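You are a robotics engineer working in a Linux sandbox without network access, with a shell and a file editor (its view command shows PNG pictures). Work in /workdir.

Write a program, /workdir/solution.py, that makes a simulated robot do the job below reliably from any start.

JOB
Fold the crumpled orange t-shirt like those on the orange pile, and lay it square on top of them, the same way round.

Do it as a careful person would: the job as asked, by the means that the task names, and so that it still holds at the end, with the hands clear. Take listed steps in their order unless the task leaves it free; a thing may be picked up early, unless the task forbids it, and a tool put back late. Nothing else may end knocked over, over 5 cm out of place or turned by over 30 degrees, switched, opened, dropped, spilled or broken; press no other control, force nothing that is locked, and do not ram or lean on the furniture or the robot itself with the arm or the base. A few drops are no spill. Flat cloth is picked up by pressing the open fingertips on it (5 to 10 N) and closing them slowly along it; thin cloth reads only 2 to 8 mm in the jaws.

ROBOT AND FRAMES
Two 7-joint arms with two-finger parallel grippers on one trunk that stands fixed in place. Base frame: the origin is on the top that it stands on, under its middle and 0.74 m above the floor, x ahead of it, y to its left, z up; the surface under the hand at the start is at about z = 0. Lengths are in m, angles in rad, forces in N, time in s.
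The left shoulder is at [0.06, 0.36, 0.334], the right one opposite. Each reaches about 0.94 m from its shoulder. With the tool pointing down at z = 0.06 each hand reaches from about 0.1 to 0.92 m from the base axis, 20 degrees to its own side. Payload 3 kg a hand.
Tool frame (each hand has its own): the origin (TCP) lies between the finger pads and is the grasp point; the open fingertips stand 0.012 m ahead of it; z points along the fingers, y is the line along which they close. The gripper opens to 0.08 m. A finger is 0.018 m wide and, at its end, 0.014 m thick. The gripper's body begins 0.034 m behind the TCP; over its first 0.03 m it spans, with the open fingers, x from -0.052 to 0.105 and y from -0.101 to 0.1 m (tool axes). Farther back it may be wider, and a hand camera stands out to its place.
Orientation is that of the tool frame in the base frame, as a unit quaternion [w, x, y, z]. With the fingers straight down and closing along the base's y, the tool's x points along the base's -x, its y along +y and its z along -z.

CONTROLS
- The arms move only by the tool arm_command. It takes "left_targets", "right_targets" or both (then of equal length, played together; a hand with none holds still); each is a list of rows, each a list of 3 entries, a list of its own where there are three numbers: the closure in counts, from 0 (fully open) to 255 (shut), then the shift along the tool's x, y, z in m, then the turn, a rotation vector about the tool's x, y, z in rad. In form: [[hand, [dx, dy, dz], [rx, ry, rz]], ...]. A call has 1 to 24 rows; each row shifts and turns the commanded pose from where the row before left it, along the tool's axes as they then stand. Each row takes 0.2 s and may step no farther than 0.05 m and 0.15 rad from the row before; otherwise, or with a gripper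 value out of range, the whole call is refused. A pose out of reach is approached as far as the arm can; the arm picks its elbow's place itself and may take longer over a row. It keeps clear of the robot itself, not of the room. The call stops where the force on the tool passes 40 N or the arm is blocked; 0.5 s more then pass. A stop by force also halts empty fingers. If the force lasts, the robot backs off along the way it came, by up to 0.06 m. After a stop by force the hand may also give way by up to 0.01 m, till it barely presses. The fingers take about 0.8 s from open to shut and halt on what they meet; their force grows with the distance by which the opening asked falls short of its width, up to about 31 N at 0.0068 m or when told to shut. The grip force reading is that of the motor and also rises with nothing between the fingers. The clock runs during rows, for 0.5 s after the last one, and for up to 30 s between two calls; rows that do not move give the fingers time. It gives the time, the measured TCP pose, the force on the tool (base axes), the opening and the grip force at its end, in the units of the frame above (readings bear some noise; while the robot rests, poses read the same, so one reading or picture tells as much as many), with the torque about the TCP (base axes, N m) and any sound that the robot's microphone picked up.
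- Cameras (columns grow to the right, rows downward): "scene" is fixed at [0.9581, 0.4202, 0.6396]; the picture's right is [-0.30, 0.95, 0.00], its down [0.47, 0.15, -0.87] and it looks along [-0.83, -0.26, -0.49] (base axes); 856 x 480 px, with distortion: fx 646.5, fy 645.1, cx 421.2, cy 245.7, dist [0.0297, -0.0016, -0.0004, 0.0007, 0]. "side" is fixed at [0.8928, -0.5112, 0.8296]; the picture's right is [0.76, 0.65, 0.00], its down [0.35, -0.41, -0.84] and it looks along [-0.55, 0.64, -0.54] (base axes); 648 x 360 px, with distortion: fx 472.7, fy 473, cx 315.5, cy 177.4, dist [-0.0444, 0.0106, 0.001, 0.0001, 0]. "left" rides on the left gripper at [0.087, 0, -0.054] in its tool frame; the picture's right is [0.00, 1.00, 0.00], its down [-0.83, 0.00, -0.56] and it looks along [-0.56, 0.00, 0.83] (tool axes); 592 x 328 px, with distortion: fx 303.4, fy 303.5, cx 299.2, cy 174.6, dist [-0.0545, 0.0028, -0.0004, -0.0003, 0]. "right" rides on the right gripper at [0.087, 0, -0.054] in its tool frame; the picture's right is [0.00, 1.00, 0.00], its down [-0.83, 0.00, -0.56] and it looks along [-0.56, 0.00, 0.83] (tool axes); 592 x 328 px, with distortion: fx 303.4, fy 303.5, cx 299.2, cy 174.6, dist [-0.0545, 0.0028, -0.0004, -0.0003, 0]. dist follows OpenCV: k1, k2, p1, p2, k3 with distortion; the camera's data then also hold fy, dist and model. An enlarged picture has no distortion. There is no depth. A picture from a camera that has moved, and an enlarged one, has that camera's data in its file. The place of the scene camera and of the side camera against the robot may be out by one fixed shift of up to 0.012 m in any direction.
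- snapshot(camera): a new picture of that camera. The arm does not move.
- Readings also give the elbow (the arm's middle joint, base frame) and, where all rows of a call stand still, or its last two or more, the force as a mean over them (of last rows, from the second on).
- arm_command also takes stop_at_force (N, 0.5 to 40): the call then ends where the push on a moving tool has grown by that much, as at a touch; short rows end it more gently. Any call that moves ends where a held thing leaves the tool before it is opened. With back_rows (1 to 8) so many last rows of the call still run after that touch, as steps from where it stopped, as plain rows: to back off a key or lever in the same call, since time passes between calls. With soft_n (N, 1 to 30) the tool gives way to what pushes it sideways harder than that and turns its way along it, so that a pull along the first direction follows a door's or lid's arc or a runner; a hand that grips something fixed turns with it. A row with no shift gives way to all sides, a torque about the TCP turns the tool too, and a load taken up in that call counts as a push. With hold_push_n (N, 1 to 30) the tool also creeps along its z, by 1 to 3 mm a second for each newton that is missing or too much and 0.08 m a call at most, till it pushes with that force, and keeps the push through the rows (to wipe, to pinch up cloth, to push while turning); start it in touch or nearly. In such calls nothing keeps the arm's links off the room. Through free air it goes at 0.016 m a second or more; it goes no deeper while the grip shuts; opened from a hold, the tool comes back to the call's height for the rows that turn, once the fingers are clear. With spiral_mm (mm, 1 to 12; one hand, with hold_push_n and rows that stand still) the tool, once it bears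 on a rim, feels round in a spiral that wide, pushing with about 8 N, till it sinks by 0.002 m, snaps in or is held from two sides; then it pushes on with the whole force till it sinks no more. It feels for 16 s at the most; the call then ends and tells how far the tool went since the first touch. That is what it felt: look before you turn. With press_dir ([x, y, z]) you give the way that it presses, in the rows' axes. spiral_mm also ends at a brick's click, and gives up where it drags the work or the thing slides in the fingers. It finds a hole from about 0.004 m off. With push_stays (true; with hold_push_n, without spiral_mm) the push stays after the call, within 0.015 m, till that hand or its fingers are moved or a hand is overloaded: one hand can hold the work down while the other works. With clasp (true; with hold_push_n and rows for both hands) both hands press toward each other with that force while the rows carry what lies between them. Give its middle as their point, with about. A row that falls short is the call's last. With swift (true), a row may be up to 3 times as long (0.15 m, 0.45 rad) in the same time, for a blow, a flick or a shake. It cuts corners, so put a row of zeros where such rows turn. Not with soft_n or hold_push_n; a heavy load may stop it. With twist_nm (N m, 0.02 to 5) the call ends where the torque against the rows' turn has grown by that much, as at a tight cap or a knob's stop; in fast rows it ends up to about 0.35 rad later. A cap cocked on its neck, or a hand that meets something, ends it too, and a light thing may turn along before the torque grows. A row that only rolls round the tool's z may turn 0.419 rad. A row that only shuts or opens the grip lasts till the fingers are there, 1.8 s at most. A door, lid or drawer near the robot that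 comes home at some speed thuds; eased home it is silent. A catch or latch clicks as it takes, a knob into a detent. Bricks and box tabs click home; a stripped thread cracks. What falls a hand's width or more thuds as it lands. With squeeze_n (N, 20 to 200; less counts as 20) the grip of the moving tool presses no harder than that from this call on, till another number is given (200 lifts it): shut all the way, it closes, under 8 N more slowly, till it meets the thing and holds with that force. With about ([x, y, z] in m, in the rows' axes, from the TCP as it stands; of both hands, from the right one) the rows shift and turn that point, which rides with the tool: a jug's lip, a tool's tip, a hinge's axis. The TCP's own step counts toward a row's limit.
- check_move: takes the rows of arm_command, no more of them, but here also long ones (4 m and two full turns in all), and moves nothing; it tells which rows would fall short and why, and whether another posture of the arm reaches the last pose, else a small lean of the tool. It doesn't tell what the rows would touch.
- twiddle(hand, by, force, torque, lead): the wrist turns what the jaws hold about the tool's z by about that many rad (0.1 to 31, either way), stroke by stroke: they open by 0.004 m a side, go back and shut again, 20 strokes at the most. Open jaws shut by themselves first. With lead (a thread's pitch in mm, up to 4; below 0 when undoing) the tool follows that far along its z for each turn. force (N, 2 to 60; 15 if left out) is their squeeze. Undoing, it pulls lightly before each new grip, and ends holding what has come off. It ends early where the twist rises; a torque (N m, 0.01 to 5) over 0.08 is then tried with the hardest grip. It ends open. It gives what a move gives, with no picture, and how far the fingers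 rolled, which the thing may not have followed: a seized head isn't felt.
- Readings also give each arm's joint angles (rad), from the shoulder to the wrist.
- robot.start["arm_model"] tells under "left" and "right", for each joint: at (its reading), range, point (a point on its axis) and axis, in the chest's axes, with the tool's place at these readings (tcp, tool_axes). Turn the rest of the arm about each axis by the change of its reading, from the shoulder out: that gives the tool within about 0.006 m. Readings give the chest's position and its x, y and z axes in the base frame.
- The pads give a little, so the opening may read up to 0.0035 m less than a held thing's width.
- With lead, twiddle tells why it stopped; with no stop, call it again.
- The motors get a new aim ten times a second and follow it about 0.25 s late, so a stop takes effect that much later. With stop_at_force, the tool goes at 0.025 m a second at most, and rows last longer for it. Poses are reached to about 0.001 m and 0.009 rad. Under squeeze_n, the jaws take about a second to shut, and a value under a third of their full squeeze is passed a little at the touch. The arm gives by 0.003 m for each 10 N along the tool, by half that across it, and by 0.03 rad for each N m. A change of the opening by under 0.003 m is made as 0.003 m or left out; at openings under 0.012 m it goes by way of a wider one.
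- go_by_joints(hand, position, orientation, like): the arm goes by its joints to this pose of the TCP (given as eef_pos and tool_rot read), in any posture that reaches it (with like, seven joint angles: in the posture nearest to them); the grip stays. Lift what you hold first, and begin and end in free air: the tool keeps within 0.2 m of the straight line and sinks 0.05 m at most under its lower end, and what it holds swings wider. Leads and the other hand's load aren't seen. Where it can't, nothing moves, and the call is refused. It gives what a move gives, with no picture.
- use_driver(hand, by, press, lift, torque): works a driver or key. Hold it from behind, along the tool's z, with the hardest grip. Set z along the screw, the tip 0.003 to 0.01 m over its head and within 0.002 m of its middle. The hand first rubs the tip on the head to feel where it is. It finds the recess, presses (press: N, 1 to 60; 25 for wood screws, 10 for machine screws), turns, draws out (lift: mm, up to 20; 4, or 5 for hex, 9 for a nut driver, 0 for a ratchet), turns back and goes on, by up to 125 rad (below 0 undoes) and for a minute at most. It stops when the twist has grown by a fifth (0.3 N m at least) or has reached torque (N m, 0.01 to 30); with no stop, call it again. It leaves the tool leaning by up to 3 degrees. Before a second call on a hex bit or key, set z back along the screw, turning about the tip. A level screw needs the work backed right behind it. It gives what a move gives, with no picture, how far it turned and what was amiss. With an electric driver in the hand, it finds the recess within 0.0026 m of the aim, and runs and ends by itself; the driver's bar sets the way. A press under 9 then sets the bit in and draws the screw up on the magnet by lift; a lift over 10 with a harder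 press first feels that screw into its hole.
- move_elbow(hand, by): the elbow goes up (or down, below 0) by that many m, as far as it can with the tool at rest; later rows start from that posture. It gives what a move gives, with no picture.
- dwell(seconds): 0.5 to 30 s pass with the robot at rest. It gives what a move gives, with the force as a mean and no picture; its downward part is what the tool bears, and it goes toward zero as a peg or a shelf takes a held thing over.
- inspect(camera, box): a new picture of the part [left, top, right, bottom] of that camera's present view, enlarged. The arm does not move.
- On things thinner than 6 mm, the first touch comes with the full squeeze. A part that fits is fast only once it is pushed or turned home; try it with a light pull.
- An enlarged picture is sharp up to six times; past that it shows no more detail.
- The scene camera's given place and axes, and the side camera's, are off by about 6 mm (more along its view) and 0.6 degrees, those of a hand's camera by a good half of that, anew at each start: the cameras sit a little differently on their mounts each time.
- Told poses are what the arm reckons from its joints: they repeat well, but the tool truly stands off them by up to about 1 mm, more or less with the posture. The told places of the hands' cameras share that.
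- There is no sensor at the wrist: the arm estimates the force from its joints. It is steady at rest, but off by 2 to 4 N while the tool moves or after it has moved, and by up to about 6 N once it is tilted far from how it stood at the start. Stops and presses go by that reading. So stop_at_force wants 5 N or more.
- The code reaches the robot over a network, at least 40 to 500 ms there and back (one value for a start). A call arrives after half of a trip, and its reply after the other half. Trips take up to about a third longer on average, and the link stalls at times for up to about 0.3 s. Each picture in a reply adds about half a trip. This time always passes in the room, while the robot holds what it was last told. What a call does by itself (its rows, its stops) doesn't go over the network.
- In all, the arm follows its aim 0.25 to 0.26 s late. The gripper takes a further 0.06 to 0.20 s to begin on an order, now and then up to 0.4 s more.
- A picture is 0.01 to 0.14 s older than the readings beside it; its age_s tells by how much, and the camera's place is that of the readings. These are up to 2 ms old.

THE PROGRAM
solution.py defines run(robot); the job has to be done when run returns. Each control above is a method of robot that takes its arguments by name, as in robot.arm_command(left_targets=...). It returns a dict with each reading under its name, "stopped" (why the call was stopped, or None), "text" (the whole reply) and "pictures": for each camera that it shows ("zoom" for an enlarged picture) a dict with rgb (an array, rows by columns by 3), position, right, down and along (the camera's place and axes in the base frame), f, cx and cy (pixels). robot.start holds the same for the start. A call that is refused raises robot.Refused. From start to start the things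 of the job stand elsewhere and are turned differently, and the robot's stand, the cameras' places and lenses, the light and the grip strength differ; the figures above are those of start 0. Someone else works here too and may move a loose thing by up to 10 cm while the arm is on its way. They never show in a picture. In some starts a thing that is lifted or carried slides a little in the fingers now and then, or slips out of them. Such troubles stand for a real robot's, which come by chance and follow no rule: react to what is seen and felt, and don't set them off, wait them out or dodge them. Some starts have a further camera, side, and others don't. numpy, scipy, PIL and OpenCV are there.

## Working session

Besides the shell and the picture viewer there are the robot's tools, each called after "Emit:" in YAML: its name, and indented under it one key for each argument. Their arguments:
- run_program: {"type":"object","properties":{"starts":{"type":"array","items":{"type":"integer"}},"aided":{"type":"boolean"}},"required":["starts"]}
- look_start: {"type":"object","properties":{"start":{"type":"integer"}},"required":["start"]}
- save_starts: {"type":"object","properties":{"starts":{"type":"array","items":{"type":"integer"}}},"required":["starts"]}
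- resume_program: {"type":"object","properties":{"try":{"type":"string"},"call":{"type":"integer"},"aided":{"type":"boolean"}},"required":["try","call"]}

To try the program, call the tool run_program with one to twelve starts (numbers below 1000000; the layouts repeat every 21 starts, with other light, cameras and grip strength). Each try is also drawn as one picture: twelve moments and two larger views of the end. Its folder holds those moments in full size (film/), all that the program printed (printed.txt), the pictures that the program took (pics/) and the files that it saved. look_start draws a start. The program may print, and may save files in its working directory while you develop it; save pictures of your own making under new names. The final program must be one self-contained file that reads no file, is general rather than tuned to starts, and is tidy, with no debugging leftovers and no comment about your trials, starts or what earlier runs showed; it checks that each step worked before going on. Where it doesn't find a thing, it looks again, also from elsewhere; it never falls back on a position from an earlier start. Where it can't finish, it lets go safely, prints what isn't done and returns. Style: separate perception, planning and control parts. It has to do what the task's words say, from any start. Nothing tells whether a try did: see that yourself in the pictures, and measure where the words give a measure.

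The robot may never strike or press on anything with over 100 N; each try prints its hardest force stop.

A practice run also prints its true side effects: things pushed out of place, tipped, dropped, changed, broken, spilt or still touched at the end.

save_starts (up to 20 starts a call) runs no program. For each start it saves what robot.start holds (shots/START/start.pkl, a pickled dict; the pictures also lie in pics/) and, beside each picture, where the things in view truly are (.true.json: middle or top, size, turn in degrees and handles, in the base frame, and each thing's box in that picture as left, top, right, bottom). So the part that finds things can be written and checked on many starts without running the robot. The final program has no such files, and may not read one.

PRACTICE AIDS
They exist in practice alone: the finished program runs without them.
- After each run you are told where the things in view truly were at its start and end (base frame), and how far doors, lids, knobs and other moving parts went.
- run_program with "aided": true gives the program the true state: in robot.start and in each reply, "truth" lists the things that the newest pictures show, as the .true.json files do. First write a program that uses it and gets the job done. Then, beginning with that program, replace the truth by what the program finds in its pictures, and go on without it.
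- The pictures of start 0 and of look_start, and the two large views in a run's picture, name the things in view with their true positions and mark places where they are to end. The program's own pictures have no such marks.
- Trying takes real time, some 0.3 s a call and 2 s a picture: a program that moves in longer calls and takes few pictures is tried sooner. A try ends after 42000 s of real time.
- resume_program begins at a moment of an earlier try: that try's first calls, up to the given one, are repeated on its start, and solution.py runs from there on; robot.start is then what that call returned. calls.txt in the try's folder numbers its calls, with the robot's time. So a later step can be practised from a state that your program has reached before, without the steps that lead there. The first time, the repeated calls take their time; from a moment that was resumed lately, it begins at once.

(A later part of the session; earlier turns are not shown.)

View /workdir/local/flat/2/film.png

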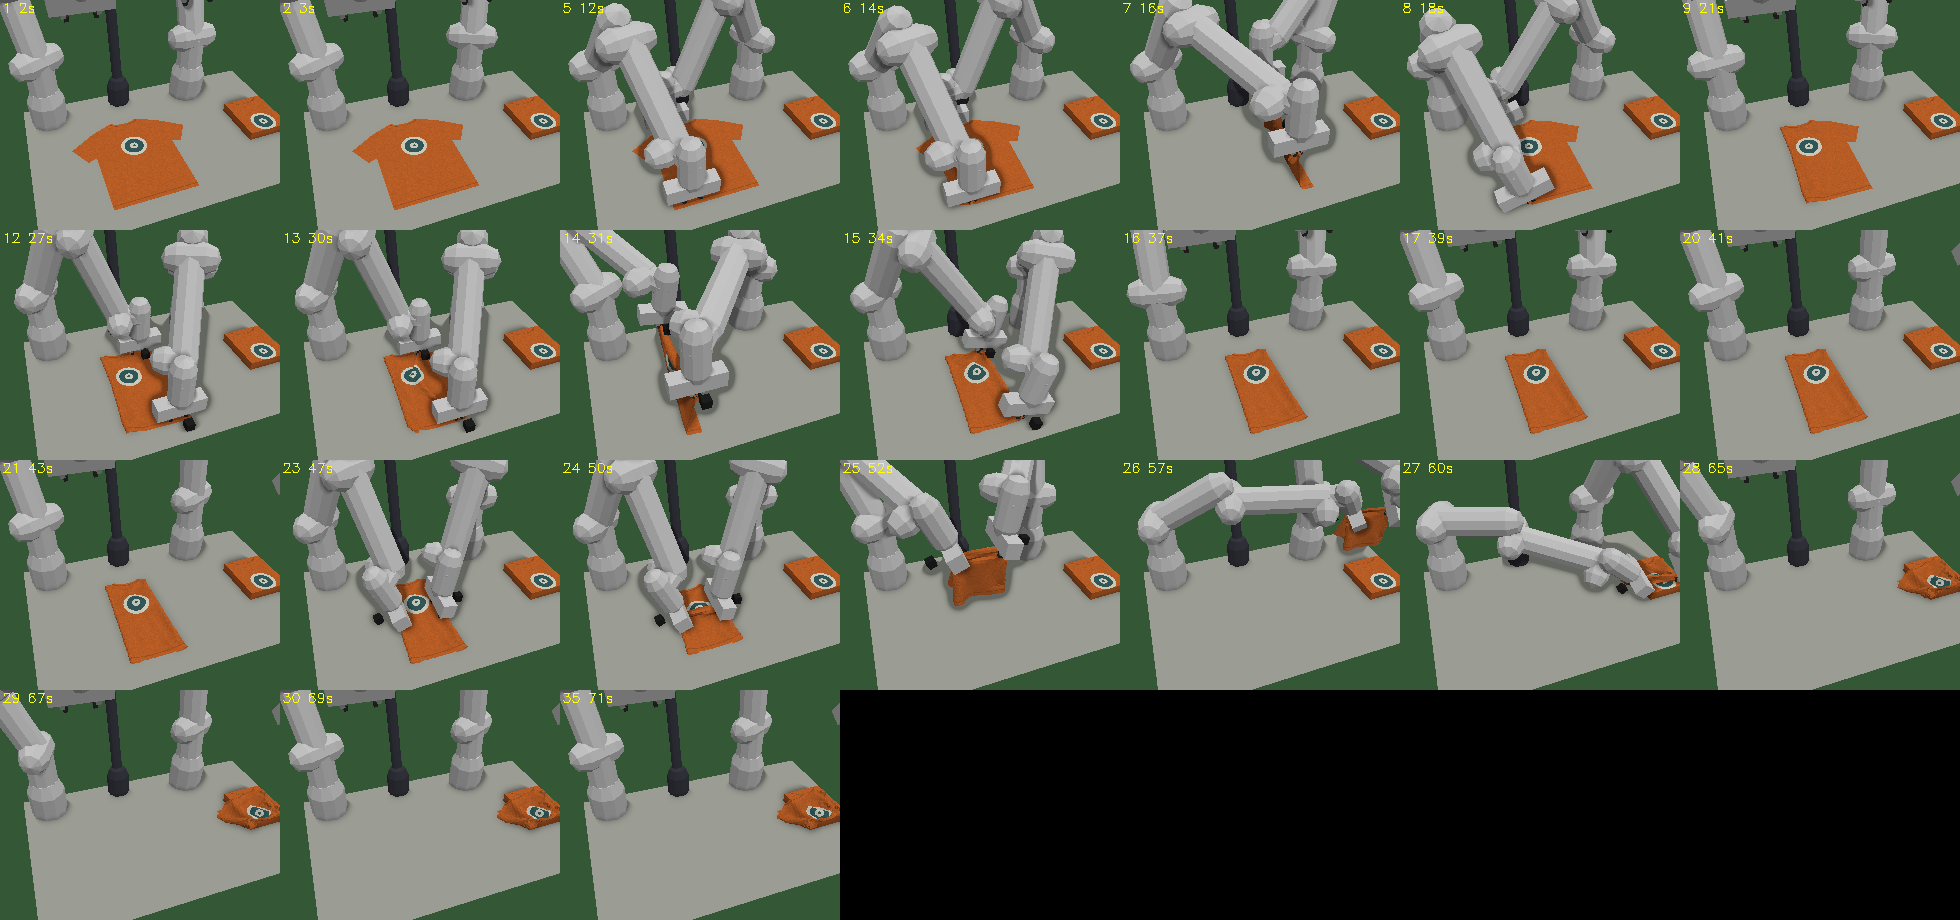

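```bash
cd /workdir; cat dev/runlocal.py; sed -n 1,200p dev/mock.py | cut -c1-200
```

```text
import sys,os,time,shutil,traceback,contextlib,importlib.util,argparse
os.environ['OMP_NUM_THREADS']=os.environ['OPENBLAS_NUM_THREADS']='1'
sys.path.insert(0,os.path.dirname(os.path.abspath(__file__)))
import mock,pickle,cv2; cv2.setNumThreads(1)
ap=argparse.ArgumentParser(); ap.add_argument('seeds',nargs='+',type=int); ap.add_argument('-f',default='/workdir/dev/cur.py'); ap.add_argument('-k',default='{}'); ap.add_argument('-o',default='/workdir/local'); a=ap.parse_args()
src=open(a.f).read()
def one(seed):
    out=f'{a.o}/{seed}'; shutil.rmtree(out,ignore_errors=True); os.makedirs(out+'/pics'); os.chdir(out); t=time.time()
    r=mock.Robot(seed,out,**eval(a.k)); ns={'__name__':'solution'}; err=''
    with open('printed.txt','w',buffering=1) as f, contextlib.redirect_stdout(f):
        try: exec(compile(src,a.f,'exec'),ns); ns['run'](r)
        except Exception: err=traceback.format_exc()[-600:]; print(err)
    r.wait(1); r.frames.append(r.overview()); r.film(); open('warn.txt','w').write('\n'.join(r.warn)); pickle.dump((r.c.x,r.frames),open('end.pkl','wb'))
    last=open('printed.txt').read().strip().split('\n')[-1][:100]
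    print(seed,'sim %.0fs busy %.0fs real %.0fs'%(r.t,getattr(r,'busy',0),time.time()-t),r.verdict(),'warn',len(r.warn),'|',last,err,flush=True)
if len(a.seeds)==1: one(a.seeds[0])
else:
    import multiprocessing as mp
    with mp.Pool(2) as p: list(p.imap_unordered(one,a.seeds))
"""Rough local stand-in for the robot: kinematic arms, XPBD cloth, simple renderer."""
import numpy as np, cv2, os, pickle, time, json
from scipy.spatial.transform import Rotation as Rot
from cloth import *; import kin, geo
SIDES=('left','right'); HERE=os.path.dirname(os.path.abspath(__file__))
CAM_P=np.array([0.087,0,-0.054]); CAM_R=np.array([[0,1,0],[-0.8266,0,-0.5628],[-0.5628,0,0.8266]])
CORN=np.array([[x,y,-.034] for x in(-.025,.025) for y in(-.1,0,.1)]+[[.105,0,-.04]])
PILES=[(.32,.53),(.37,.48),(.37,.58),(.37,.38),(.32,.38),(.32,.48),(.37,.38),(.37,.48),(.37,.48),(.37,.38),(.32,.38),(.32,.33),(.37,.43),(.37,.58),(.37,.48),(.37,.38),(.37,.38),(.37,.38),(.37,.38),(.3
def boxmesh(c,R,H,n=2):
    V=[];T=[];g=np.linspace(-1,1,n+1)
    for ax in range(3):
        for sg in(-1,1):
            o=len(V)
            for a in g:
                for b in g: V.append(np.roll([sg,a,b],ax))
            for i in range(n):
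                for j in range(n): k=o+i*(n+1)+j; T+=[[k,k+1,k+n+1],[k+1,k+n+2,k+n+1]]
    return c+(np.array(V)*H)@R.T,np.array(T)
def capmesh(a,b,r):
    d=b-a; L=np.linalg.norm(d); z=d/max(L,1e-9); x=np.cross(z,[0.3,0.5,0.8]); x/=np.linalg.norm(x); y=np.cross(z,x)
    prof=[(-r,0),(-.7*r,.7*r),(0,r),(L/3,r),(2*L/3,r),(L,r),(L+.7*r,.7*r),(L+r,0)]; an=np.arange(10)*np.pi/5
    V=np.concatenate([a+z*h+q*(np.outer(np.cos(an),x)+np.outer(np.sin(an),y)) for h,q in prof])
    return V,np.array([t for i in range(7) for j in range(10) for t in([i*10+j,i*10+(j+1)%10,i*10+10+j],[i*10+(j+1)%10,i*10+10+(j+1)%10,i*10+10+j])])
def heap(seed,c):
    f=f'{HERE}/heaps/{seed}_{c.n}.npy'
    if os.path.exists(f): return np.load(f)
    rs=np.random.RandomState(seed); B=f32([box([0,0,-0.02],np.eye(3),[2,2,0.02],0.0015,0.6)]); k=rs.randint(c.n); p0=c.x[k,:3].copy()
    c.w[k]=0; ph=rs.rand(4)*6.3
    for i in range(520):
        t=i/100; z=min(t*0.45,0.7) if t<2.4 else max(0.06,0.7-(t-2.4)*0.3); a=np.clip(t-2,0,1)*0.05
        c.tgt[k,:3]=[p0[0]+a*np.sin(3*t+ph[0]),p0[1]+a*np.sin(2.3*t+ph[1]),z+0.003]
        if i==460: c.w[k]=1
        c.step(B)
    x=c.x.copy(); x[:,:2]-=x[:,:2].mean(0); os.makedirs(HERE+'/heaps',exist_ok=True); np.save(f,x); return x
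FLIP={'right':np.array([1,1,1,-1,1,-1,1.]),'left':np.array([-1,1,-1,-1,-1,-1,-1.])}; OFF=np.array([0,0,0,0,0,np.pi,np.pi/4])
def reading(k,q): return (q-OFF)*FLIP[k]
RANGE=[[-2.86234,2.86234],[-1.72788,1.72788],[-2.86234,2.86234],[0.10472,3.03687],[-2.86234,2.86234],[-0.57596,3.12414],[-3.64774,2.07694]]
def arm_model(k,q):
    p,R,P,Z=kin.fk(k,q); o=[0,0,.334]
    return dict(at=reading(k,q).tolist(),range=RANGE,point=(P-o).tolist(),axis=(Z*FLIP[k][:,None]).tolist(),tcp=(p-o).tolist(),tool_axes=R.T.tolist())
def track(k,q,p,R):
    p0,R0,_,_=kin.fk(k,q); w=kin.logR(R0.T@R); n=int(max(np.linalg.norm(p-p0)/.02,np.linalg.norm(w)/.08))+1
    for i in range(1,n+1):
        g,G=p0+(p-p0)*i/n,R0@Rot.from_rotvec(w*i/n).as_matrix()
        for _ in range(3):
            a,A,P,Z=kin.fk(k,q); e=np.r_[g-a,kin.logR(G@A.T)]; J=np.vstack([np.cross(Z,a-P).T,Z.T]); q=np.clip(q+J.T@np.linalg.solve(J@J.T+1e-4*np.eye(6),e),kin.LO+(k=='left')*np.eye(7)[6]*np.pi/2,np.
    a,A,_,_=kin.fk(k,q); return q,np.linalg.norm(a-p),np.linalg.norm(kin.logR(R@A.T))
class Robot:
    class Refused(Exception): pass
    def __init__(s,seed,out=None,flat=None,trouble=False,**kw):
        rs=s.rs=np.random.RandomState(seed+1000); s.out=out; s.trouble=trouble; s.frames=[]; s.warn=[]; s.calls=0; s.npic=0
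        px,py=PILES[seed%21]; s.pile=np.array([px,py]); s.pile_yaw=np.radians(1); s.table=(px-0.43,px+0.37,py-1.06,py+0.14)
        kw.setdefault('bendk',np.exp(rs.uniform(np.log(.012),np.log(.033)))); c=s.c=Cloth(**kw); a=rs.rand()*6.28; ctr=[px+rs.uniform(-.07,.03),py-rs.uniform(.35,.44),0]
        if flat is None: x=heap(seed%40,c)[:,:3]
        else: ctr=[flat[0],flat[1],0]; a=flat[2]; x=(s.c.rest-[0,0.245,0])*([1,1,.0015] if flat[3] else [-1,1,-.0015])+[0,0,.003]
        c.x[:,:3]=Rot.from_euler('z',a).apply(x)+ctr; c.v[:]=0
        s.t=0; s.ticks=0; s.trip=rs.uniform(.04,.5); s.strength=rs.uniform(15,34); s.cast=rs.uniform(.8,1.1)*rs.uniform(.94,1.06,3); s.H={}
        for k,y in zip(SIDES,(py-0.12,py-0.6)):
            p=np.array([rs.uniform(.45,.6),y,rs.uniform(.27,.37)]); R=np.diag([-1.,1,-1])
            s.H[k]=dict(cp=p.copy(),cR=R.copy(),p=p.copy(),R=R.copy(),m=p.copy(),mR=R.copy(),q=kin.ik(k,p,R)[0],w=0.08,cw=0.08,held=None,F=np.zeros(3),bias=rs.randn(3),
                        ep=rs.randn(3)*0.002,eR=Rot.from_rotvec(rs.randn(3)*0.0035).as_matrix(),ap=p.copy(),aR=R.copy())
        s.tex=s.texture(); s.start=s.reply(); s.start['pictures']={}; s.start.update({'arm_model':{k:arm_model(k,s.H[k]['q']) for k in SIDES},'chest position':[0,0,.334],'chest axes':np.eye(3).tolist(
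    def texture(s):
        D=s.c.D; u,v=np.meshgrid(np.arange(-400,400)/1000,np.arange(0,600)/1000); tex=[]
        n=cv2.GaussianBlur(np.random.RandomState(0).randn(*u.shape),(0,0),1.5)*0.15+1
        for sd in(1,-1):
            im=np.ones(u.shape+(3,))*[186,94,38]*n[...,None]; dep=D['front'] if sd>0 else D['back']
            e=np.hypot(u/(D['neck'][0]+.015),(v-D['neck'][1])/(dep+.015)); im[(e<1)&(e>.9)]*=.8; im[np.abs(v-.016)<.002]*=.85
            if sd>0:
                r=np.hypot(u,v-D['print_y']); im[r<.058]=(205,205,190); im[r<.043]=(50,88,90); im[r<.019]=(205,205,190); im[r<.007]=(50,88,90)
            tex.append(im)
        return f32(tex)
    def render(s,cam,W,Ht):
        c=s.c; ms=[(c.x[:,:3],c.T,None)]
        for k,h in s.H.items():
            p,R=h['p'],h['R']
            for i,(a,b,r) in enumerate(kin.capsules(k,h['q'])[:9]): ms.append(capmesh(a,b,r)+((200,200,200),))
            ms.append(boxmesh(p+R@[0,0,-.066],R,[.03,.1,.032],4)+((200,200,200),))
            for sg in(-1,1): ms+=[boxmesh(p+R@[0,sg*(h['w']/2+.007),.001],R,[.009,.007,.011])+((50,48,46),),boxmesh(p+R@[0,sg*(h['w']/2+.016),-.02],R,[.01,.008,.018])+((160,163,160),)]
            if np.linalg.norm(cam['position']-p-R@CAM_P)>.02: ms.append(boxmesh(p+R@CAM_P,R,[.016]*3)+((30,30,30),))
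        for a,b,r in kin.POLE: ms.append(capmesh(a,b,r)+((55,55,65),))
        PR=Rot.from_euler('z',s.pile_yaw).as_matrix(); ms.append(boxmesh(np.r_[s.pile,.0205],PR,[.116,.1,.0205],6)+((186,94,38),))
        V=np.concatenate([m[0] for m in ms]); o=np.cumsum([0]+[len(m[0]) for m in ms]); T=i32(np.concatenate([m[1]+k for m,k in zip(ms,o)])); part=np.concatenate([[i]*len(m[1]) for i,m in enumerate(ms
        uv=geo.project(cam,V); z=(V-cam['position'])@cam['along']; iz=np.where((z>.012)&(uv[:,0]>-9e3),1/np.maximum(z,1e-3),-1)
        out=np.zeros((Ht*W,4),np.float32); ids=np.full(Ht*W,-1,np.int32); raster(v4(np.c_[uv,iz]),T,len(T),W,Ht,out,ids,0)
        U,Vv=np.meshgrid(np.arange(W),np.arange(Ht)); x=(U.ravel()-cam['cx'])/cam['f']; y=(Vv.ravel()-cam['cy'])/cam['f']
        if 'dist' in cam:
            k=1
            for _ in range(4): k=1+cam['dist'][0]*(x*x+y*y)/k**2
            x,y=x/k,y/k
        ray=np.outer(x,cam['right'])+np.outer(y,cam['down'])+cam['along']; d=np.where(ray[:,2]<-1e-3,-cam['position'][2]/np.minimum(ray[:,2],-1e-3),1e3); G=cam['position']+ray*d[:,None]
        tb=s.table; on=(G[:,0]>tb[0])&(G[:,0]<tb[1])&(G[:,1]>tb[2])&(G[:,1]<tb[3]); im=np.where(on[:,None],[155.,157,148],[52.,88,54]); depth=np.where(on,d,3.)
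        m=(ids>=0)&(out[:,2]*depth>.999); t=T[ids[m]]; b=np.c_[1-out[m,0]-out[m,1],out[m,:2]]; pt=part[ids[m]]; depth[m]=1/out[m,2]
        N=np.cross(V[t[:,1]]-V[t[:,0]],V[t[:,2]]-V[t[:,0]]); N/=np.linalg.norm(N,axis=1,keepdims=True)+1e-12; back=(N*ray[m]).sum(1)>0; N*=-np.sign((N*ray[m]).sum(1))[:,None]
        col=np.array([q[2] or (0,0,0) for q in ms],float)[pt]; cl=pt==0; r=(c.rest[t[cl]]*b[cl][...,None]).sum(1)
        col[cl]=s.tex[(c.side[ids[m][cl]]<0)*1 if c.layers==2 else back[cl]*1,np.clip(r[:,1]*1000,0,599).astype(int),np.clip(r[:,0]*1000+400,0,799).astype(int)]
        pl=(pt==len(ms)-1)&(N[:,2]>.9); r=((V[t[pl]]*b[pl][...,None]).sum(1)-np.r_[s.pile,0])@PR
        col[pl]=s.tex[0,np.clip((c.D['neck'][1]-.116-r[:,0])*1000,0,599).astype(int),(r[:,1]*1000+400).astype(int)]
        im[m]=col*(.62+.38*N@[.25,.15,.956])[:,None]; im=f32(im.reshape(Ht,W,3)); depth=f32(depth.reshape(Ht,W))
        ao=np.clip((depth-cv2.GaussianBlur(np.minimum(depth,3),(0,0),4))/.03,0,1)*(depth<2.9); im*=(1-.35*ao)[...,None]
        return im
    def picture(s,k,box_=None):
        h=s.H[k]; mk=lambda p,R:dict(position=h['p']+h['R']@p,**dict(zip(('right','down','along'),R@h['R'].T)))
        lens=dict(f=303.4,fy=303.4,cx=299.2,cy=174.6,dist=np.array([-.0545,0,0,0,0]),model='radial')
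        if box_ is not None:
            l,t,r,b=box_; z=min(592/(r-l),328/(b-t))*.97; lens=dict(f=303.4*z,cx=296-((l+r)/2-299.2)*z,cy=164-((t+b)/2-174.6)*z)
        im=s.render({**mk(CAM_P+h['ep'],CAM_R@h['eR']),**lens},592,328); im=cv2.GaussianBlur(im,(0,0),.9)*s.cast+s.rs.randn(328,592,1)*2
        pic={**mk(CAM_P,CAM_R),**lens,'rgb':np.clip(im,0,255).astype(np.uint8),'age_s':.03}; return pic
    def overview(s):
        p=np.array([1.35,-0.35,1.05]); a=np.array([.35,0,.17])-p; a/=np.linalg.norm(a); r=np.cross(a,[0,0,1]); r/=np.linalg.norm(r)
        im=np.clip(s.render(dict(position=p,right=r,down=np.cross(a,r),along=a,f=330,cx=140,cy=115),280,230),0,255).astype(np.uint8)
        cv2.putText(im,'%d %.0fs'%(s.calls,s.t),(2,12),0,.45,(255,255,0),1); return im
    def reply(s,stopped=None):
        d=dict(stopped=stopped,text='',clock=round(s.t,1),pictures={}); c=s.c
        for k,h in s.H.items():
            q=Rot.from_matrix(h['R']).as_quat(); d[k+'_eef_pos']=list(map(float,h['p'].round(4))); d[k+'_tool_rot']=list(map(float,q[[3,0,1,2]].round(3)))
            d[k+'_wrist_force']=d[k+'_mean force']=list(map(float,(h['F']+h['bias']+s.rs.randn(3)*.8).round(1))); d[k+'_width']=round(h['w'],4); d[k+'_gripper_force']=s.strength if h['cw']<h['w']+1e-4
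            d[k+'_joint angles']=list(reading(k,h['q']).round(3))
        P=lambda k:list(map(float,c.x[c.marks[k],:3].round(3)))
        d['truth']=[dict(name='orange t-shirt',own_corners=[P('hem-'),P('hem+'),P('tip+'),P('tip-')],neck=list(map(float,((c.x[c.marks['neck+']]+c.x[c.marks['neck-']])[:3]/2).round(3))))]
        s.cpu=time.process_time(); return d
    def note(s,m): s.warn.append('call %d t=%.1f: %s'%(s.calls,s.t,m))
    def tick(s,push=()):
        c=s.c; tb=s.table; B=[box([(tb[0]+tb[1])/2,(tb[2]+tb[3])/2,-.02],np.eye(3),[(tb[1]-tb[0])/2,(tb[3]-tb[2])/2,.02],.0015,c.mu_table),
           box(np.r_[s.pile,.0205],Rot.from_euler('z',s.pile_yaw).as_matrix(),[.108,.094,.0125],.009,.6),box([0,0,.3],np.eye(3),[0.005,0.005,.3],.045,.3)]
        B+=[box([.05,y,.2],np.eye(3),[.015,.005,.2],.07,.3) for y in(-.36,.36)]; active=False
        for k,h in s.H.items():
            p0=h['p'].copy()
            for a,b in(('m','ap'),('p','m')): h[a]=h[a]+(h[b]-h[a])*.085
            for a,b in(('mR','aR'),('R','mR')):
                w=kin.logR(h[a].T@h[b])
                if w@w>1e-10: h[a]=h[a]@Rot.from_rotvec(w*.085).as_matrix()
            p,R=h['p'],h['R']; low=p[2]+.012*R[2,2]-.009*abs(R[2,0])-(h['w']/2+.012)*abs(R[2,1]); fl=s.floor(p); h['press']=0
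            cor=p+CORN@R.T
            if s.ticks%10==0 and any(q[2]<s.floor(q) for q in cor): s.note(k+' hand body hits at %s'%p.round(2))
            if low<fl: p[2]+=fl-low; h['press']=(p[2]-h['ap'][2])*3300
            if h['cw']<.012 and h['held'] is None and h['w']>.012:
                L=(c.x[:,:3]-p)@R; i=np.flatnonzero((abs(L[:,0])<.0105)&(abs(L[:,1])<h['w']/2+.011)&(L[:,2]>-.03)&(L[:,2]<.0145)&(c.w>0)); L=L[i]; E=L.copy()
                if len(i):
                    mid,half=(L[:,1].max()+L[:,1].min())/2,np.ptp(L[:,1])/2; E[:,1]=.002*(L[:,1]-mid)/max(half,.005); E[:,2]=np.maximum(-.03,np.minimum(L[:,2],.0095)-.85*np.maximum(0,half-.008-abs(L[:
                h['held']=[i,L,E,h['w']]; c.w[i]=0; h['stop']=min(.012,.002+.0004*len(i)) if len(i) else 0
            if h['held'] is not None and h['cw']>h['w']+.002: s.drop(h); h['held']=None
            h['w']+=np.clip(max(h['cw'],h.get('stop',0) if h['held'] is not None else 0)-h['w'],-.001,.001)
            if h['held'] is not None and len(h['held'][0]):
                i,L,E,w0=h['held']; f=np.clip((w0-h['w'])/(w0-h['stop']),0,1); c.tgt[i,:3]=p+(L+(E-L)*f)@R.T; active=True; h['F']=h['F']*.8+.2*c.f[i,:3].sum(0)
                if f>=1 and np.linalg.norm(h['F'])>s.strength*.9 and not h['press']: s.note(k+' torn out'); s.drop(h)
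                elif s.trouble and p[2]>.15 and s.rs.rand()<.00012: s.note(k+' slipped'); s.drop(h)
            else: h['F']=np.zeros(3)
            mv=(p-p0)/10; near=np.linalg.norm(c.x[:,:3]-p,axis=1).min()<.13; active|=near
            if near: B+=[box(p0+R@[0,0,-.066],R,[.02,.09,.022],.011,.3,mv),box(p0+R@[0,0,-.18],R,[.01,.01,.06],.04,.3,mv),box(p0+R@[.07,0,-.06],R,[.025,.005,.005],.011,.3,mv)]+[box(p0+R@[0,sg*(h['w']/
        c.calm=0 if active or np.percentile(np.abs(c.v[:,:3]).max(1),99)>.01 else c.calm+1
        if c.calm<20: c.step(f32(B)); s.busy=getattr(s,'busy',0)+.01
        s.t+=.01; s.ticks+=1
    def drop(s,h): i=h['held'][0]; s.c.w[i]=1; h['held'][0]=i[:0]; h['stop']=0
    def floor(s,p):
        tb=s.table
        if not(tb[0]<p[0]<tb[1] and tb[2]<p[1]<tb[3]): return -1
        return .041 if (abs(p[:2]-s.pile)<[.122,.1075]).all() else .0005
    def wait(s,t):
        for _ in range(int(round(t*100))): s.tick()
    def begin(s):
        if s.c.x[:,2].max()<-.3 or np.ptp(s.c.x[:,:3],axis=0).max()<.08 or s.t>400: raise RuntimeError('shirt lost or time up')
        s.calls+=1; s.wait(min(30,time.process_time()-s.cpu)+s.trip/2)
    def end(s,stopped=None):
        s.wait(s.trip/2)
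        if s.out: s.frames.append(s.overview())
        return s.reply(stopped)
    def arm_command(s,left_targets=None,right_targets=None,swift=False,stop_at_force=None,hold_push_n=None,squeeze_n=None,push_stays=None):
        rows={k:r for k,r in zip(SIDES,(left_targets,right_targets)) if r is not None}; n=len(next(iter(rows.values()))); lim=3 if swift else 1
        json.dumps(rows)
        for r in rows.values():
            if len(r)!=n or not 1<=n<=24 or any(not 0<=g<=255 or np.linalg.norm(d)>.05*lim or np.linalg.norm(w)>(max(.419,.15*lim) if abs(w[0])+abs(w[1])<1e-9 else .15*lim) for g,d,w in r) or swift an
        s.begin(); stopped=None; short=False; F0={k:s.H[k]['F'].copy() for k in rows}
        for i in range(n):
            old={};T=.2
            for k,r in rows.items():
                h=s.H[k]; g,d,w=r[i]; old[k]=(h['ap'].copy(),h['aR'].copy()); h['cp']=h['cp']+h['cR']@d; h['cR']=h['cR']@Rot.from_rotvec(w).as_matrix()
                q,e,er=track(k,h['q'],h['cp'],h['cR']); T=max(T,np.abs(q-h['q']).max()/2.2); h['q']=q; h['goal']=kin.fk(k,q)[:2] if e>.003 or er>.02 else (h['cp'].copy(),h['cR'].copy())
                if e>.006 or er>.05: short=True; h['cp'],h['cR']=h['goal'][0].copy(),h['goal'][1].copy(); s.note('%s short by %.3f m %.2f rad at %s q=%s'%(k,e,er,h['cp'].round(2),q.round(1)))
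                cw=.08*(1-g/255)
                if abs(cw-h['cw'])>1e-4 and np.abs(np.r_[d,w]).max()<1e-6: T=max(T,abs(cw-h['w'])/.1+.2)
                h['cw']=cw
                if stop_at_force: T=max(T,np.linalg.norm(d)/.025)
            g=kin.clearance(s.H['left']['q'],s.H['right']['q'])
            if g[0]<.005: s.note('clearance %.3f %s %s L%s R%s'%(g[0],g[1],g[2],s.H['left']['cp'].round(2),s.H['right']['cp'].round(2)))
            m=int(round(T*100))
            for j in range(1,m+1):
                for k in rows:
                    h=s.H[k]; p,R=old[k]
                    if hold_push_n and h.get('press',0)<hold_push_n: dz=h['cR'][:,2]*(.00016 if not h.get('press') else .00005); p+=dz; h['cp']=h['cp']+dz; h['goal']=(h['goal'][0]+dz,h['goal'][1])
                    h['ap']=p+(h['goal'][0]-p)*j/m; h['aR']=R@Rot.from_rotvec(kin.logR(R.T@h['goal'][1])*j/m).as_matrix()
                s.tick()
                if stop_at_force and any(np.linalg.norm(s.H[k]['F']-F0[k])+s.H[k]['press']>stop_at_force for k in rows): stopped='touch'
                if any(s.H[k]['press']>40 for k in rows): stopped='force'; s.note('pressed 40 N')
                if stopped: break
            if stopped:
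                for k in rows: h=s.H[k]; h['cp']=h['p'].copy(); h['cR']=h['R'].copy(); h['ap']=h['p'].copy(); h['aR']=h['R'].copy()
                break
            if short: break
        s.wait(.5); return s.end(stopped)
```

```bash
cd /workdir; cat dev/f2.py; cat dev/pk.py; cat dev/ed.py; grep -A30 ">> place" runs/015_start4/log.txt | cut -c1-330
```

```text
exec(open('/workdir/dev/feas.py').read())
def spots_of(m,up):
    l=turned(np.array(up,float),-np.pi/2); return {s:Spot(np.array(m)+SIGN[s]*l*.072,-SIGN[s]*l,.003,.08,-SIGN[s]*l*.2) for s in SIDES}
if __name__=='__main__':
  for px,py,late,short in eval(sys.argv[1]):
    pl=planner(px,py)
    for m,up in eval(sys.argv[2]): fit(pl.onto_pile(spots_of(m,up),late,short),pl,f'{px} {py} late {late} short {short} up {up}',len(sys.argv)>3)
"""top views of the pile before / after placing: pk.py run dirs"""
import sys; sys.path.insert(0,'/workdir/dev')
from tp import *
ims=[]
for d in sys.argv[1:]:
    tops=[c for c in map(load,sorted(glob.glob(d+'/pics/*_left.png'))) if c['along'][2]<-.99 and abs(c['position'][2]-.59)<.05]
    pile=None
    for c in tops:
        v=View([c]); r=find_pile(v)
        if pile is None or c is not tops[-1] and r and abs(r[0].size-pile[0].size).max()<.006 and abs(r[0].centre-pile[0].centre).max()<.004: pile=r or pile; 
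        if pile is None or (r is pile and c is not tops[-1] or len(tops)==1): continue
        b=pile[0]; box=(b.centre[0]-.16,b.centre[0]+.16,b.centre[1]-.16,b.centre[1]+.16); res=.0008
        im=np.ascontiguousarray(np.clip(geo.ortho(c,*box,res=res,z=.058)*1.2,0,255).astype(np.uint8)); P=lambda p:(int((box[3]-p[1])/res),int((box[1]-p[0])/res))
        for m,col in((0,(0,255,255)),(.025,(255,0,255))): cv2.polylines(im,[np.array([P(b.point(a*(b.size[0]/2+m),g*(b.size[1]/2+m))) for a,g in((1,1),(1,-1),(-1,-1),(-1,1))])],True,col,1)
        for region,teal in v.garments(.058):
            if region.distance(b.centre)<0:
                W=[[int(1e3*region.reach(b.point(x,0),direction(b.angle+g*np.pi/2),.005)) for x in(-.09,-.05,0,.05,.09)] for g in(1,-1)]
                L=[[int(1e3*region.reach(b.point(0,y),direction(b.angle+g),.005)) for y in(.08,.05,0,-.05,-.08)] for g in(np.pi,0)]
                print(d[-11:],'pile',b.centre.round(3),b.size.round(3),'left',W[0],'right',W[1],'near',L[0],'far',L[1])
        cv2.putText(im,d.split('/')[-1],(4,14),0,.5,(255,255,255),1); ims.append(im)
sheet(ims,'/workdir/pics/o.png',n=min(4,len(ims)))
A,B,C,D,E=['/workdir/src/'+n for n in('a_head.py','b_percept.py','c_plan.py','d_control.py','e_job.py')]
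def sub(p,a,b):
    s=open(p).read(); assert s.count(a)==1,(p,a,s.count(a)); open(p,'w').write(s.replace(a,b))
def cut(p,a,z,b):
    s=open(p).read(); assert s.count(a)==1,(p,a,s.count(a)); i=s.index(a); j=s.index(z,i) if z else len(s); open(p,'w').write(s[:i]+b+s[j:])
>> place t=243.3
   fit ok cost 0.0 worst [0.0, 0.0, 0.0, 0.0, 0.0, 0.0, 0.0, 0.0] at leg 1.0 cpu 0.1
   _send 2 rows t=246.2 real=5061 ok {}
        l p=[0.381, 0.334, 0.496] F=[1.7, 0.5, 1.0] w=0.0799 q=[0.0, -0.3, 0.0, 2.0, 0.0, 2.1, 0.1]
        r p=[0.366, -0.199, 0.638] F=[0.6, -0.8, 0.3] w=0.0796 q=[0.4, -0.3, -0.0, 1.5, 0.2, 2.2, 0.5]
        [{'top_z': 0.031, 'own_corners': [[0.687, -0.127, 0.002], [0.689, 0.019, 0.002], [0.308, -0.098, 0.009], [0.354, -0.016, 0.001]], 'neck': [0.238, -0.079, 0.002]}] cpu 0.0
   pile [0.321, 0.334] -0.0 [0.226, 0.204] print [0.386, 0.329]
   onto_pile {'left': [0.462, 0.026], 'right': [0.462, -0.118]} [0.0, 0.0] cpu 0.0
   fit ok cost 0.8 worst [0.0, 0.0, 0.1, 0.2, 0.0, 0.0, 0.0, 0.2] at leg 15.5 cpu 0.8
   _send 9 rows t=250.5 real=5108 ok {}
        l p=[0.461, 0.025, 0.02] F=[-0.5, -0.7, 0.2] w=0.0799 q=[0.4, 0.5, 0.3, 2.3, 0.2, 0.1, -1.1]
        r p=[0.462, -0.119, 0.021] F=[-0.6, 1.0, 0.7] w=0.0796 q=[0.5, 0.5, 0.1, 2.5, 0.7, 0.2, -1.8]
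        [{'top_z': 0.031, 'own_corners': [[0.687, -0.127, 0.002], [0.689, 0.019, 0.002], [0.309, -0.098, 0.009], [0.354, -0.016, 0.001]], 'neck': [0.238, -0.08, 0.002]}] cpu 0.0
   _send 5 rows t=254.2 real=5294 ok {'hold_push_n': 10}
        l p=[0.463, 0.023, 0.016] F=[0.0, 0.7, 8.4] w=0.0068 q=[0.4, 0.6, 0.2, 2.3, 0.2, 0.1, -1.1]
        r p=[0.463, -0.118, 0.018] F=[-0.7, -1.1, 10.4] w=0.0083 q=[0.5, 0.5, 0.1, 2.4, 0.7, 0.2, -1.7]
        [{'top_z': 0.04, 'own_corners': [[0.656, -0.133, 0.002], [0.658, 0.023, 0.002], [0.338, -0.098, 0.009], [0.38, -0.014, 0.001]], 'neck': [0.267, -0.081, 0.002]}] cpu 0.1
   _send 9 rows t=256.7 real=5428 ok {}
        l p=[0.463, 0.029, 0.32] F=[-1.4, -0.9, -1.1] w=0.0067 q=[0.4, -0.1, 0.3, 2.3, 0.3, 0.9, -1.0]
        r p=[0.461, -0.12, 0.322] F=[0.2, 0.4, 0.4] w=0.0072 q=[0.5, -0.3, -0.0, 2.4, 0.2, 0.9, -1.2]
        [{'top_z': 0.339, 'own_corners': [[0.465, -0.119, 0.099], [0.473, 0.022, 0.106], [0.461, -0.059, 0.141], [0.477, -0.037, 0.182]], 'neck': [0.445, -0.085, 0.109]}] cpu 0.1
   _send 24 rows t=262.4 real=5721 ok {}
        l p=[0.267, 0.408, 0.198] F=[-1.1, -0.5, 1.1] w=0.0067 q=[0.0, -0.5, -0.3, 2.9, -0.1, 1.2, -1.7]
        r p=[0.268, 0.26, 0.199] F=[0.8, 1.8, 0.2] w=0.0070 q=[0.9, 0.5, 0.3, 1.8, 0.5, 1.0, -0.8]
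        [{'top_z': 0.215, 'own_corners': [[0.175, 0.269, 0.009], [0.183, 0.41, 0.019], [0.204, 0.333, 0.046], [0.244, 0.347, 0.064]], 'neck': [0.173, 0.302, 0.013]}] cpu 0.3
   _send 7 rows t=265.4 real=5832 ok {}
        l p=[0.411, 0.408, 0.07] F=[-1.7, -0.8, 2.4] w=0.0067 q=[-0.3, 0.2, 0.2, 2.7, -0.3, 0.6, -1.3]
        r p=[0.411, 0.26, 0.072] F=[0.5, 0.9, 0.7] w=0.0070 q=[0.9, 0.9, 0.2, 1.5, 0.3, 0.8, -0.9]
        [{'top_z': 0.086, 'own_corners': [[0.201, 0.258, 0.056], [0.216, 0.418, 0.052], [0.241, 0.335, 0.047], [0.287, 0.349, 0.046]], 'neck': [0.206, 0.301, 0.053]}] cpu 0.1
   _send 14 rows t=276.3 real=6132 ok {}
        l p=[0.381, 0.335, 0.495] F=[0.7, 1.1, 1.2] w=0.0797 q=[-2.2, 0.4, 2.4, 2.0, -0.1, 2.1, 0.3]
```

```bash
cd /workdir; python3 dev/pk.py runs/015_start4; cat dev/feas.py | cut -c1-260; cat dev/build.sh; cat dev/probe8.py | head -40 | cut -c1-200
```

```text
/015_start4 pile [0.321 0.334] [0.226 0.204] left [118, 111, 107, 99, 93] right [107, 105, 99, 95, 93] near [106, 112, 112, 119, 121] far [110, 112, 112, 110, 108]
import sys,time; sys.path.insert(0,'/workdir/dev')
import mock,kin
exec(''.join(open(f'/workdir/src/{f}.py').read() for f in('a_head','b_percept','c_plan')))
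SI=mock.SIDES
def setup():
    q={}
    for k,key in Planner.look_keys().items():
        p=key.wanted; q[k]=kin.ik(k,p[:3],attitude(p[3],p[4:]))[0]
    start={'arm_model':{k:mock.arm_model(k,q[k]) for k in SI},'chest position':[0,0,.334],'chest axes':np.eye(3).tolist()}
    return ArmModel(start),np.array([mock.reading(k,q[k]) for k in SI]),[Planner.look_keys()[k].wanted for k in SI]
M,J,P0=setup()
def planner(px,py):
    pile=Box(np.array([px,py]),0.0,np.array([.235,.205]))
    c=TABLE_CELLS; return Planner(pile,Region((c[...,0]<px+.37)&(c[...,1]>py-1.05)&(c[...,1]<py+.14)))
_t=RouteFitter._troubles
def _tt(s,p):
    s.last=_t(s,p); return s.last
RouteFitter._troubles=_tt
def fit(route,pl,label='',show=False):
    t=time.time(); f=RouteFitter(M,route,P0,J,pl.pile); ok=f.fit(); tr=f.last[0]
    print(label,'ok  ' if ok else 'NONE','cost %.1f'%route.cost,tr.max(0).round(1).tolist(),'leg %.1f/%d'%(f.times[tr.max(1).argmax()],len(route.legs)),'cpu %.1f'%(time.time()-t),flush=True)
    if show:
        for l in route.legs: print('   ',l.stage,{k[0]:v.round(2).tolist() for k,v in l.poses.items()})
    return ok
LAY=[(.37,.38),(.37,.48),(.37,.58),(.32,.38),(.32,.33),(.32,.48),(.32,.53),(.27,.53)]
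#!/bin/bash
# build.sh [clean]
cd /workdir; cat src/[a-e]_*.py > dev/clean.py; cat dev/clean.py dev/debug.py > dev/cur.py

_LOG = open('log.txt', 'w', buffering=1)
def log(*a): print(*a, file=_LOG)
def _r(v, n=2): return np.round(np.asarray(v, float), n).tolist()
def run(robot):
    job = Job(robot); H = job.hands; job.survey(); px, py = job.pile.centre
    key = (round((px - .02) / .05), round((py - .03) / .05)); log(key)
    cases = {(7, 11): [(.265, 0, -.45), (.235, 0, -.45), (.185, 0, -.45)],
             (7, 9): [(.265, 0, .15), (.235, 0, .15), (.185, 0, .15)],
             (6, 10): [(.265, -.06, -.45), (.235, .06, -.45), (.235, 0, 0.0)],
             (5, 10): [(.185, -.04, -.45), (.2, 0, -.2), (.3, 0, -.45)]}.get(key, [(.25, 0, -.45)])
    for x, y, low in cases:
        log('=== case', x, y, low)
        H.model.low[:, 5] = low
        up = AHEAD
        spots = {s: Spot(np.array([x, y + SIGN[s] * .075]), turned(up, -SIGN[s] * np.pi / 2), 0.003 + .07 * (s == 'left')) for s in SIDES}
        route = job.planner.fold(spots, {s: p.point + up * .41 for s, p in spots.items()}, dict.fromkeys(SIDES, 0.0))
        joints = np.array([H.state[s + '_joint angles'] for s in SIDES])
        F = RouteFitter(H.model, route, [H.aim[s] for s in SIDES], joints, job.pile); ok = F.fit()
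        log('fit', bool(ok), route.cost, _r(F.worst.max(0), 1))
        if F.worst.max() > 6: continue
        try:
            for leg in route.legs:
                rows = H._rows([leg])
                for i in range(0, len(rows), 4):
                    part = rows[i:i + 4]
                    q0 = np.array([H.state[s + '_joint angles'] for s in SIDES])
                    P = np.array([[r[s][0] for s in SIDES] for r in part])[None]
                    pred = H.model._track(q0, P[..., :3], attitude(P[..., 3], P[..., 4:]))[0, -1]
                    t = H.state['clock']; fine = H._send(part)
                    log(leg.stage, len(part), 'dt %.1f' % (H.state['clock'] - t), fine, H.state['stopped'], _r(part[-1]['right'][0]), '\n     R', _r(H.state['right_joint angles']), 'pred', _r(pred[1])
                    if not fine: log(H.state['text'][:300]); raise Mishap
        except Mishap: log('MISHAP')
        try: job.look()
        except Mishap as m: log('look', m); return
```

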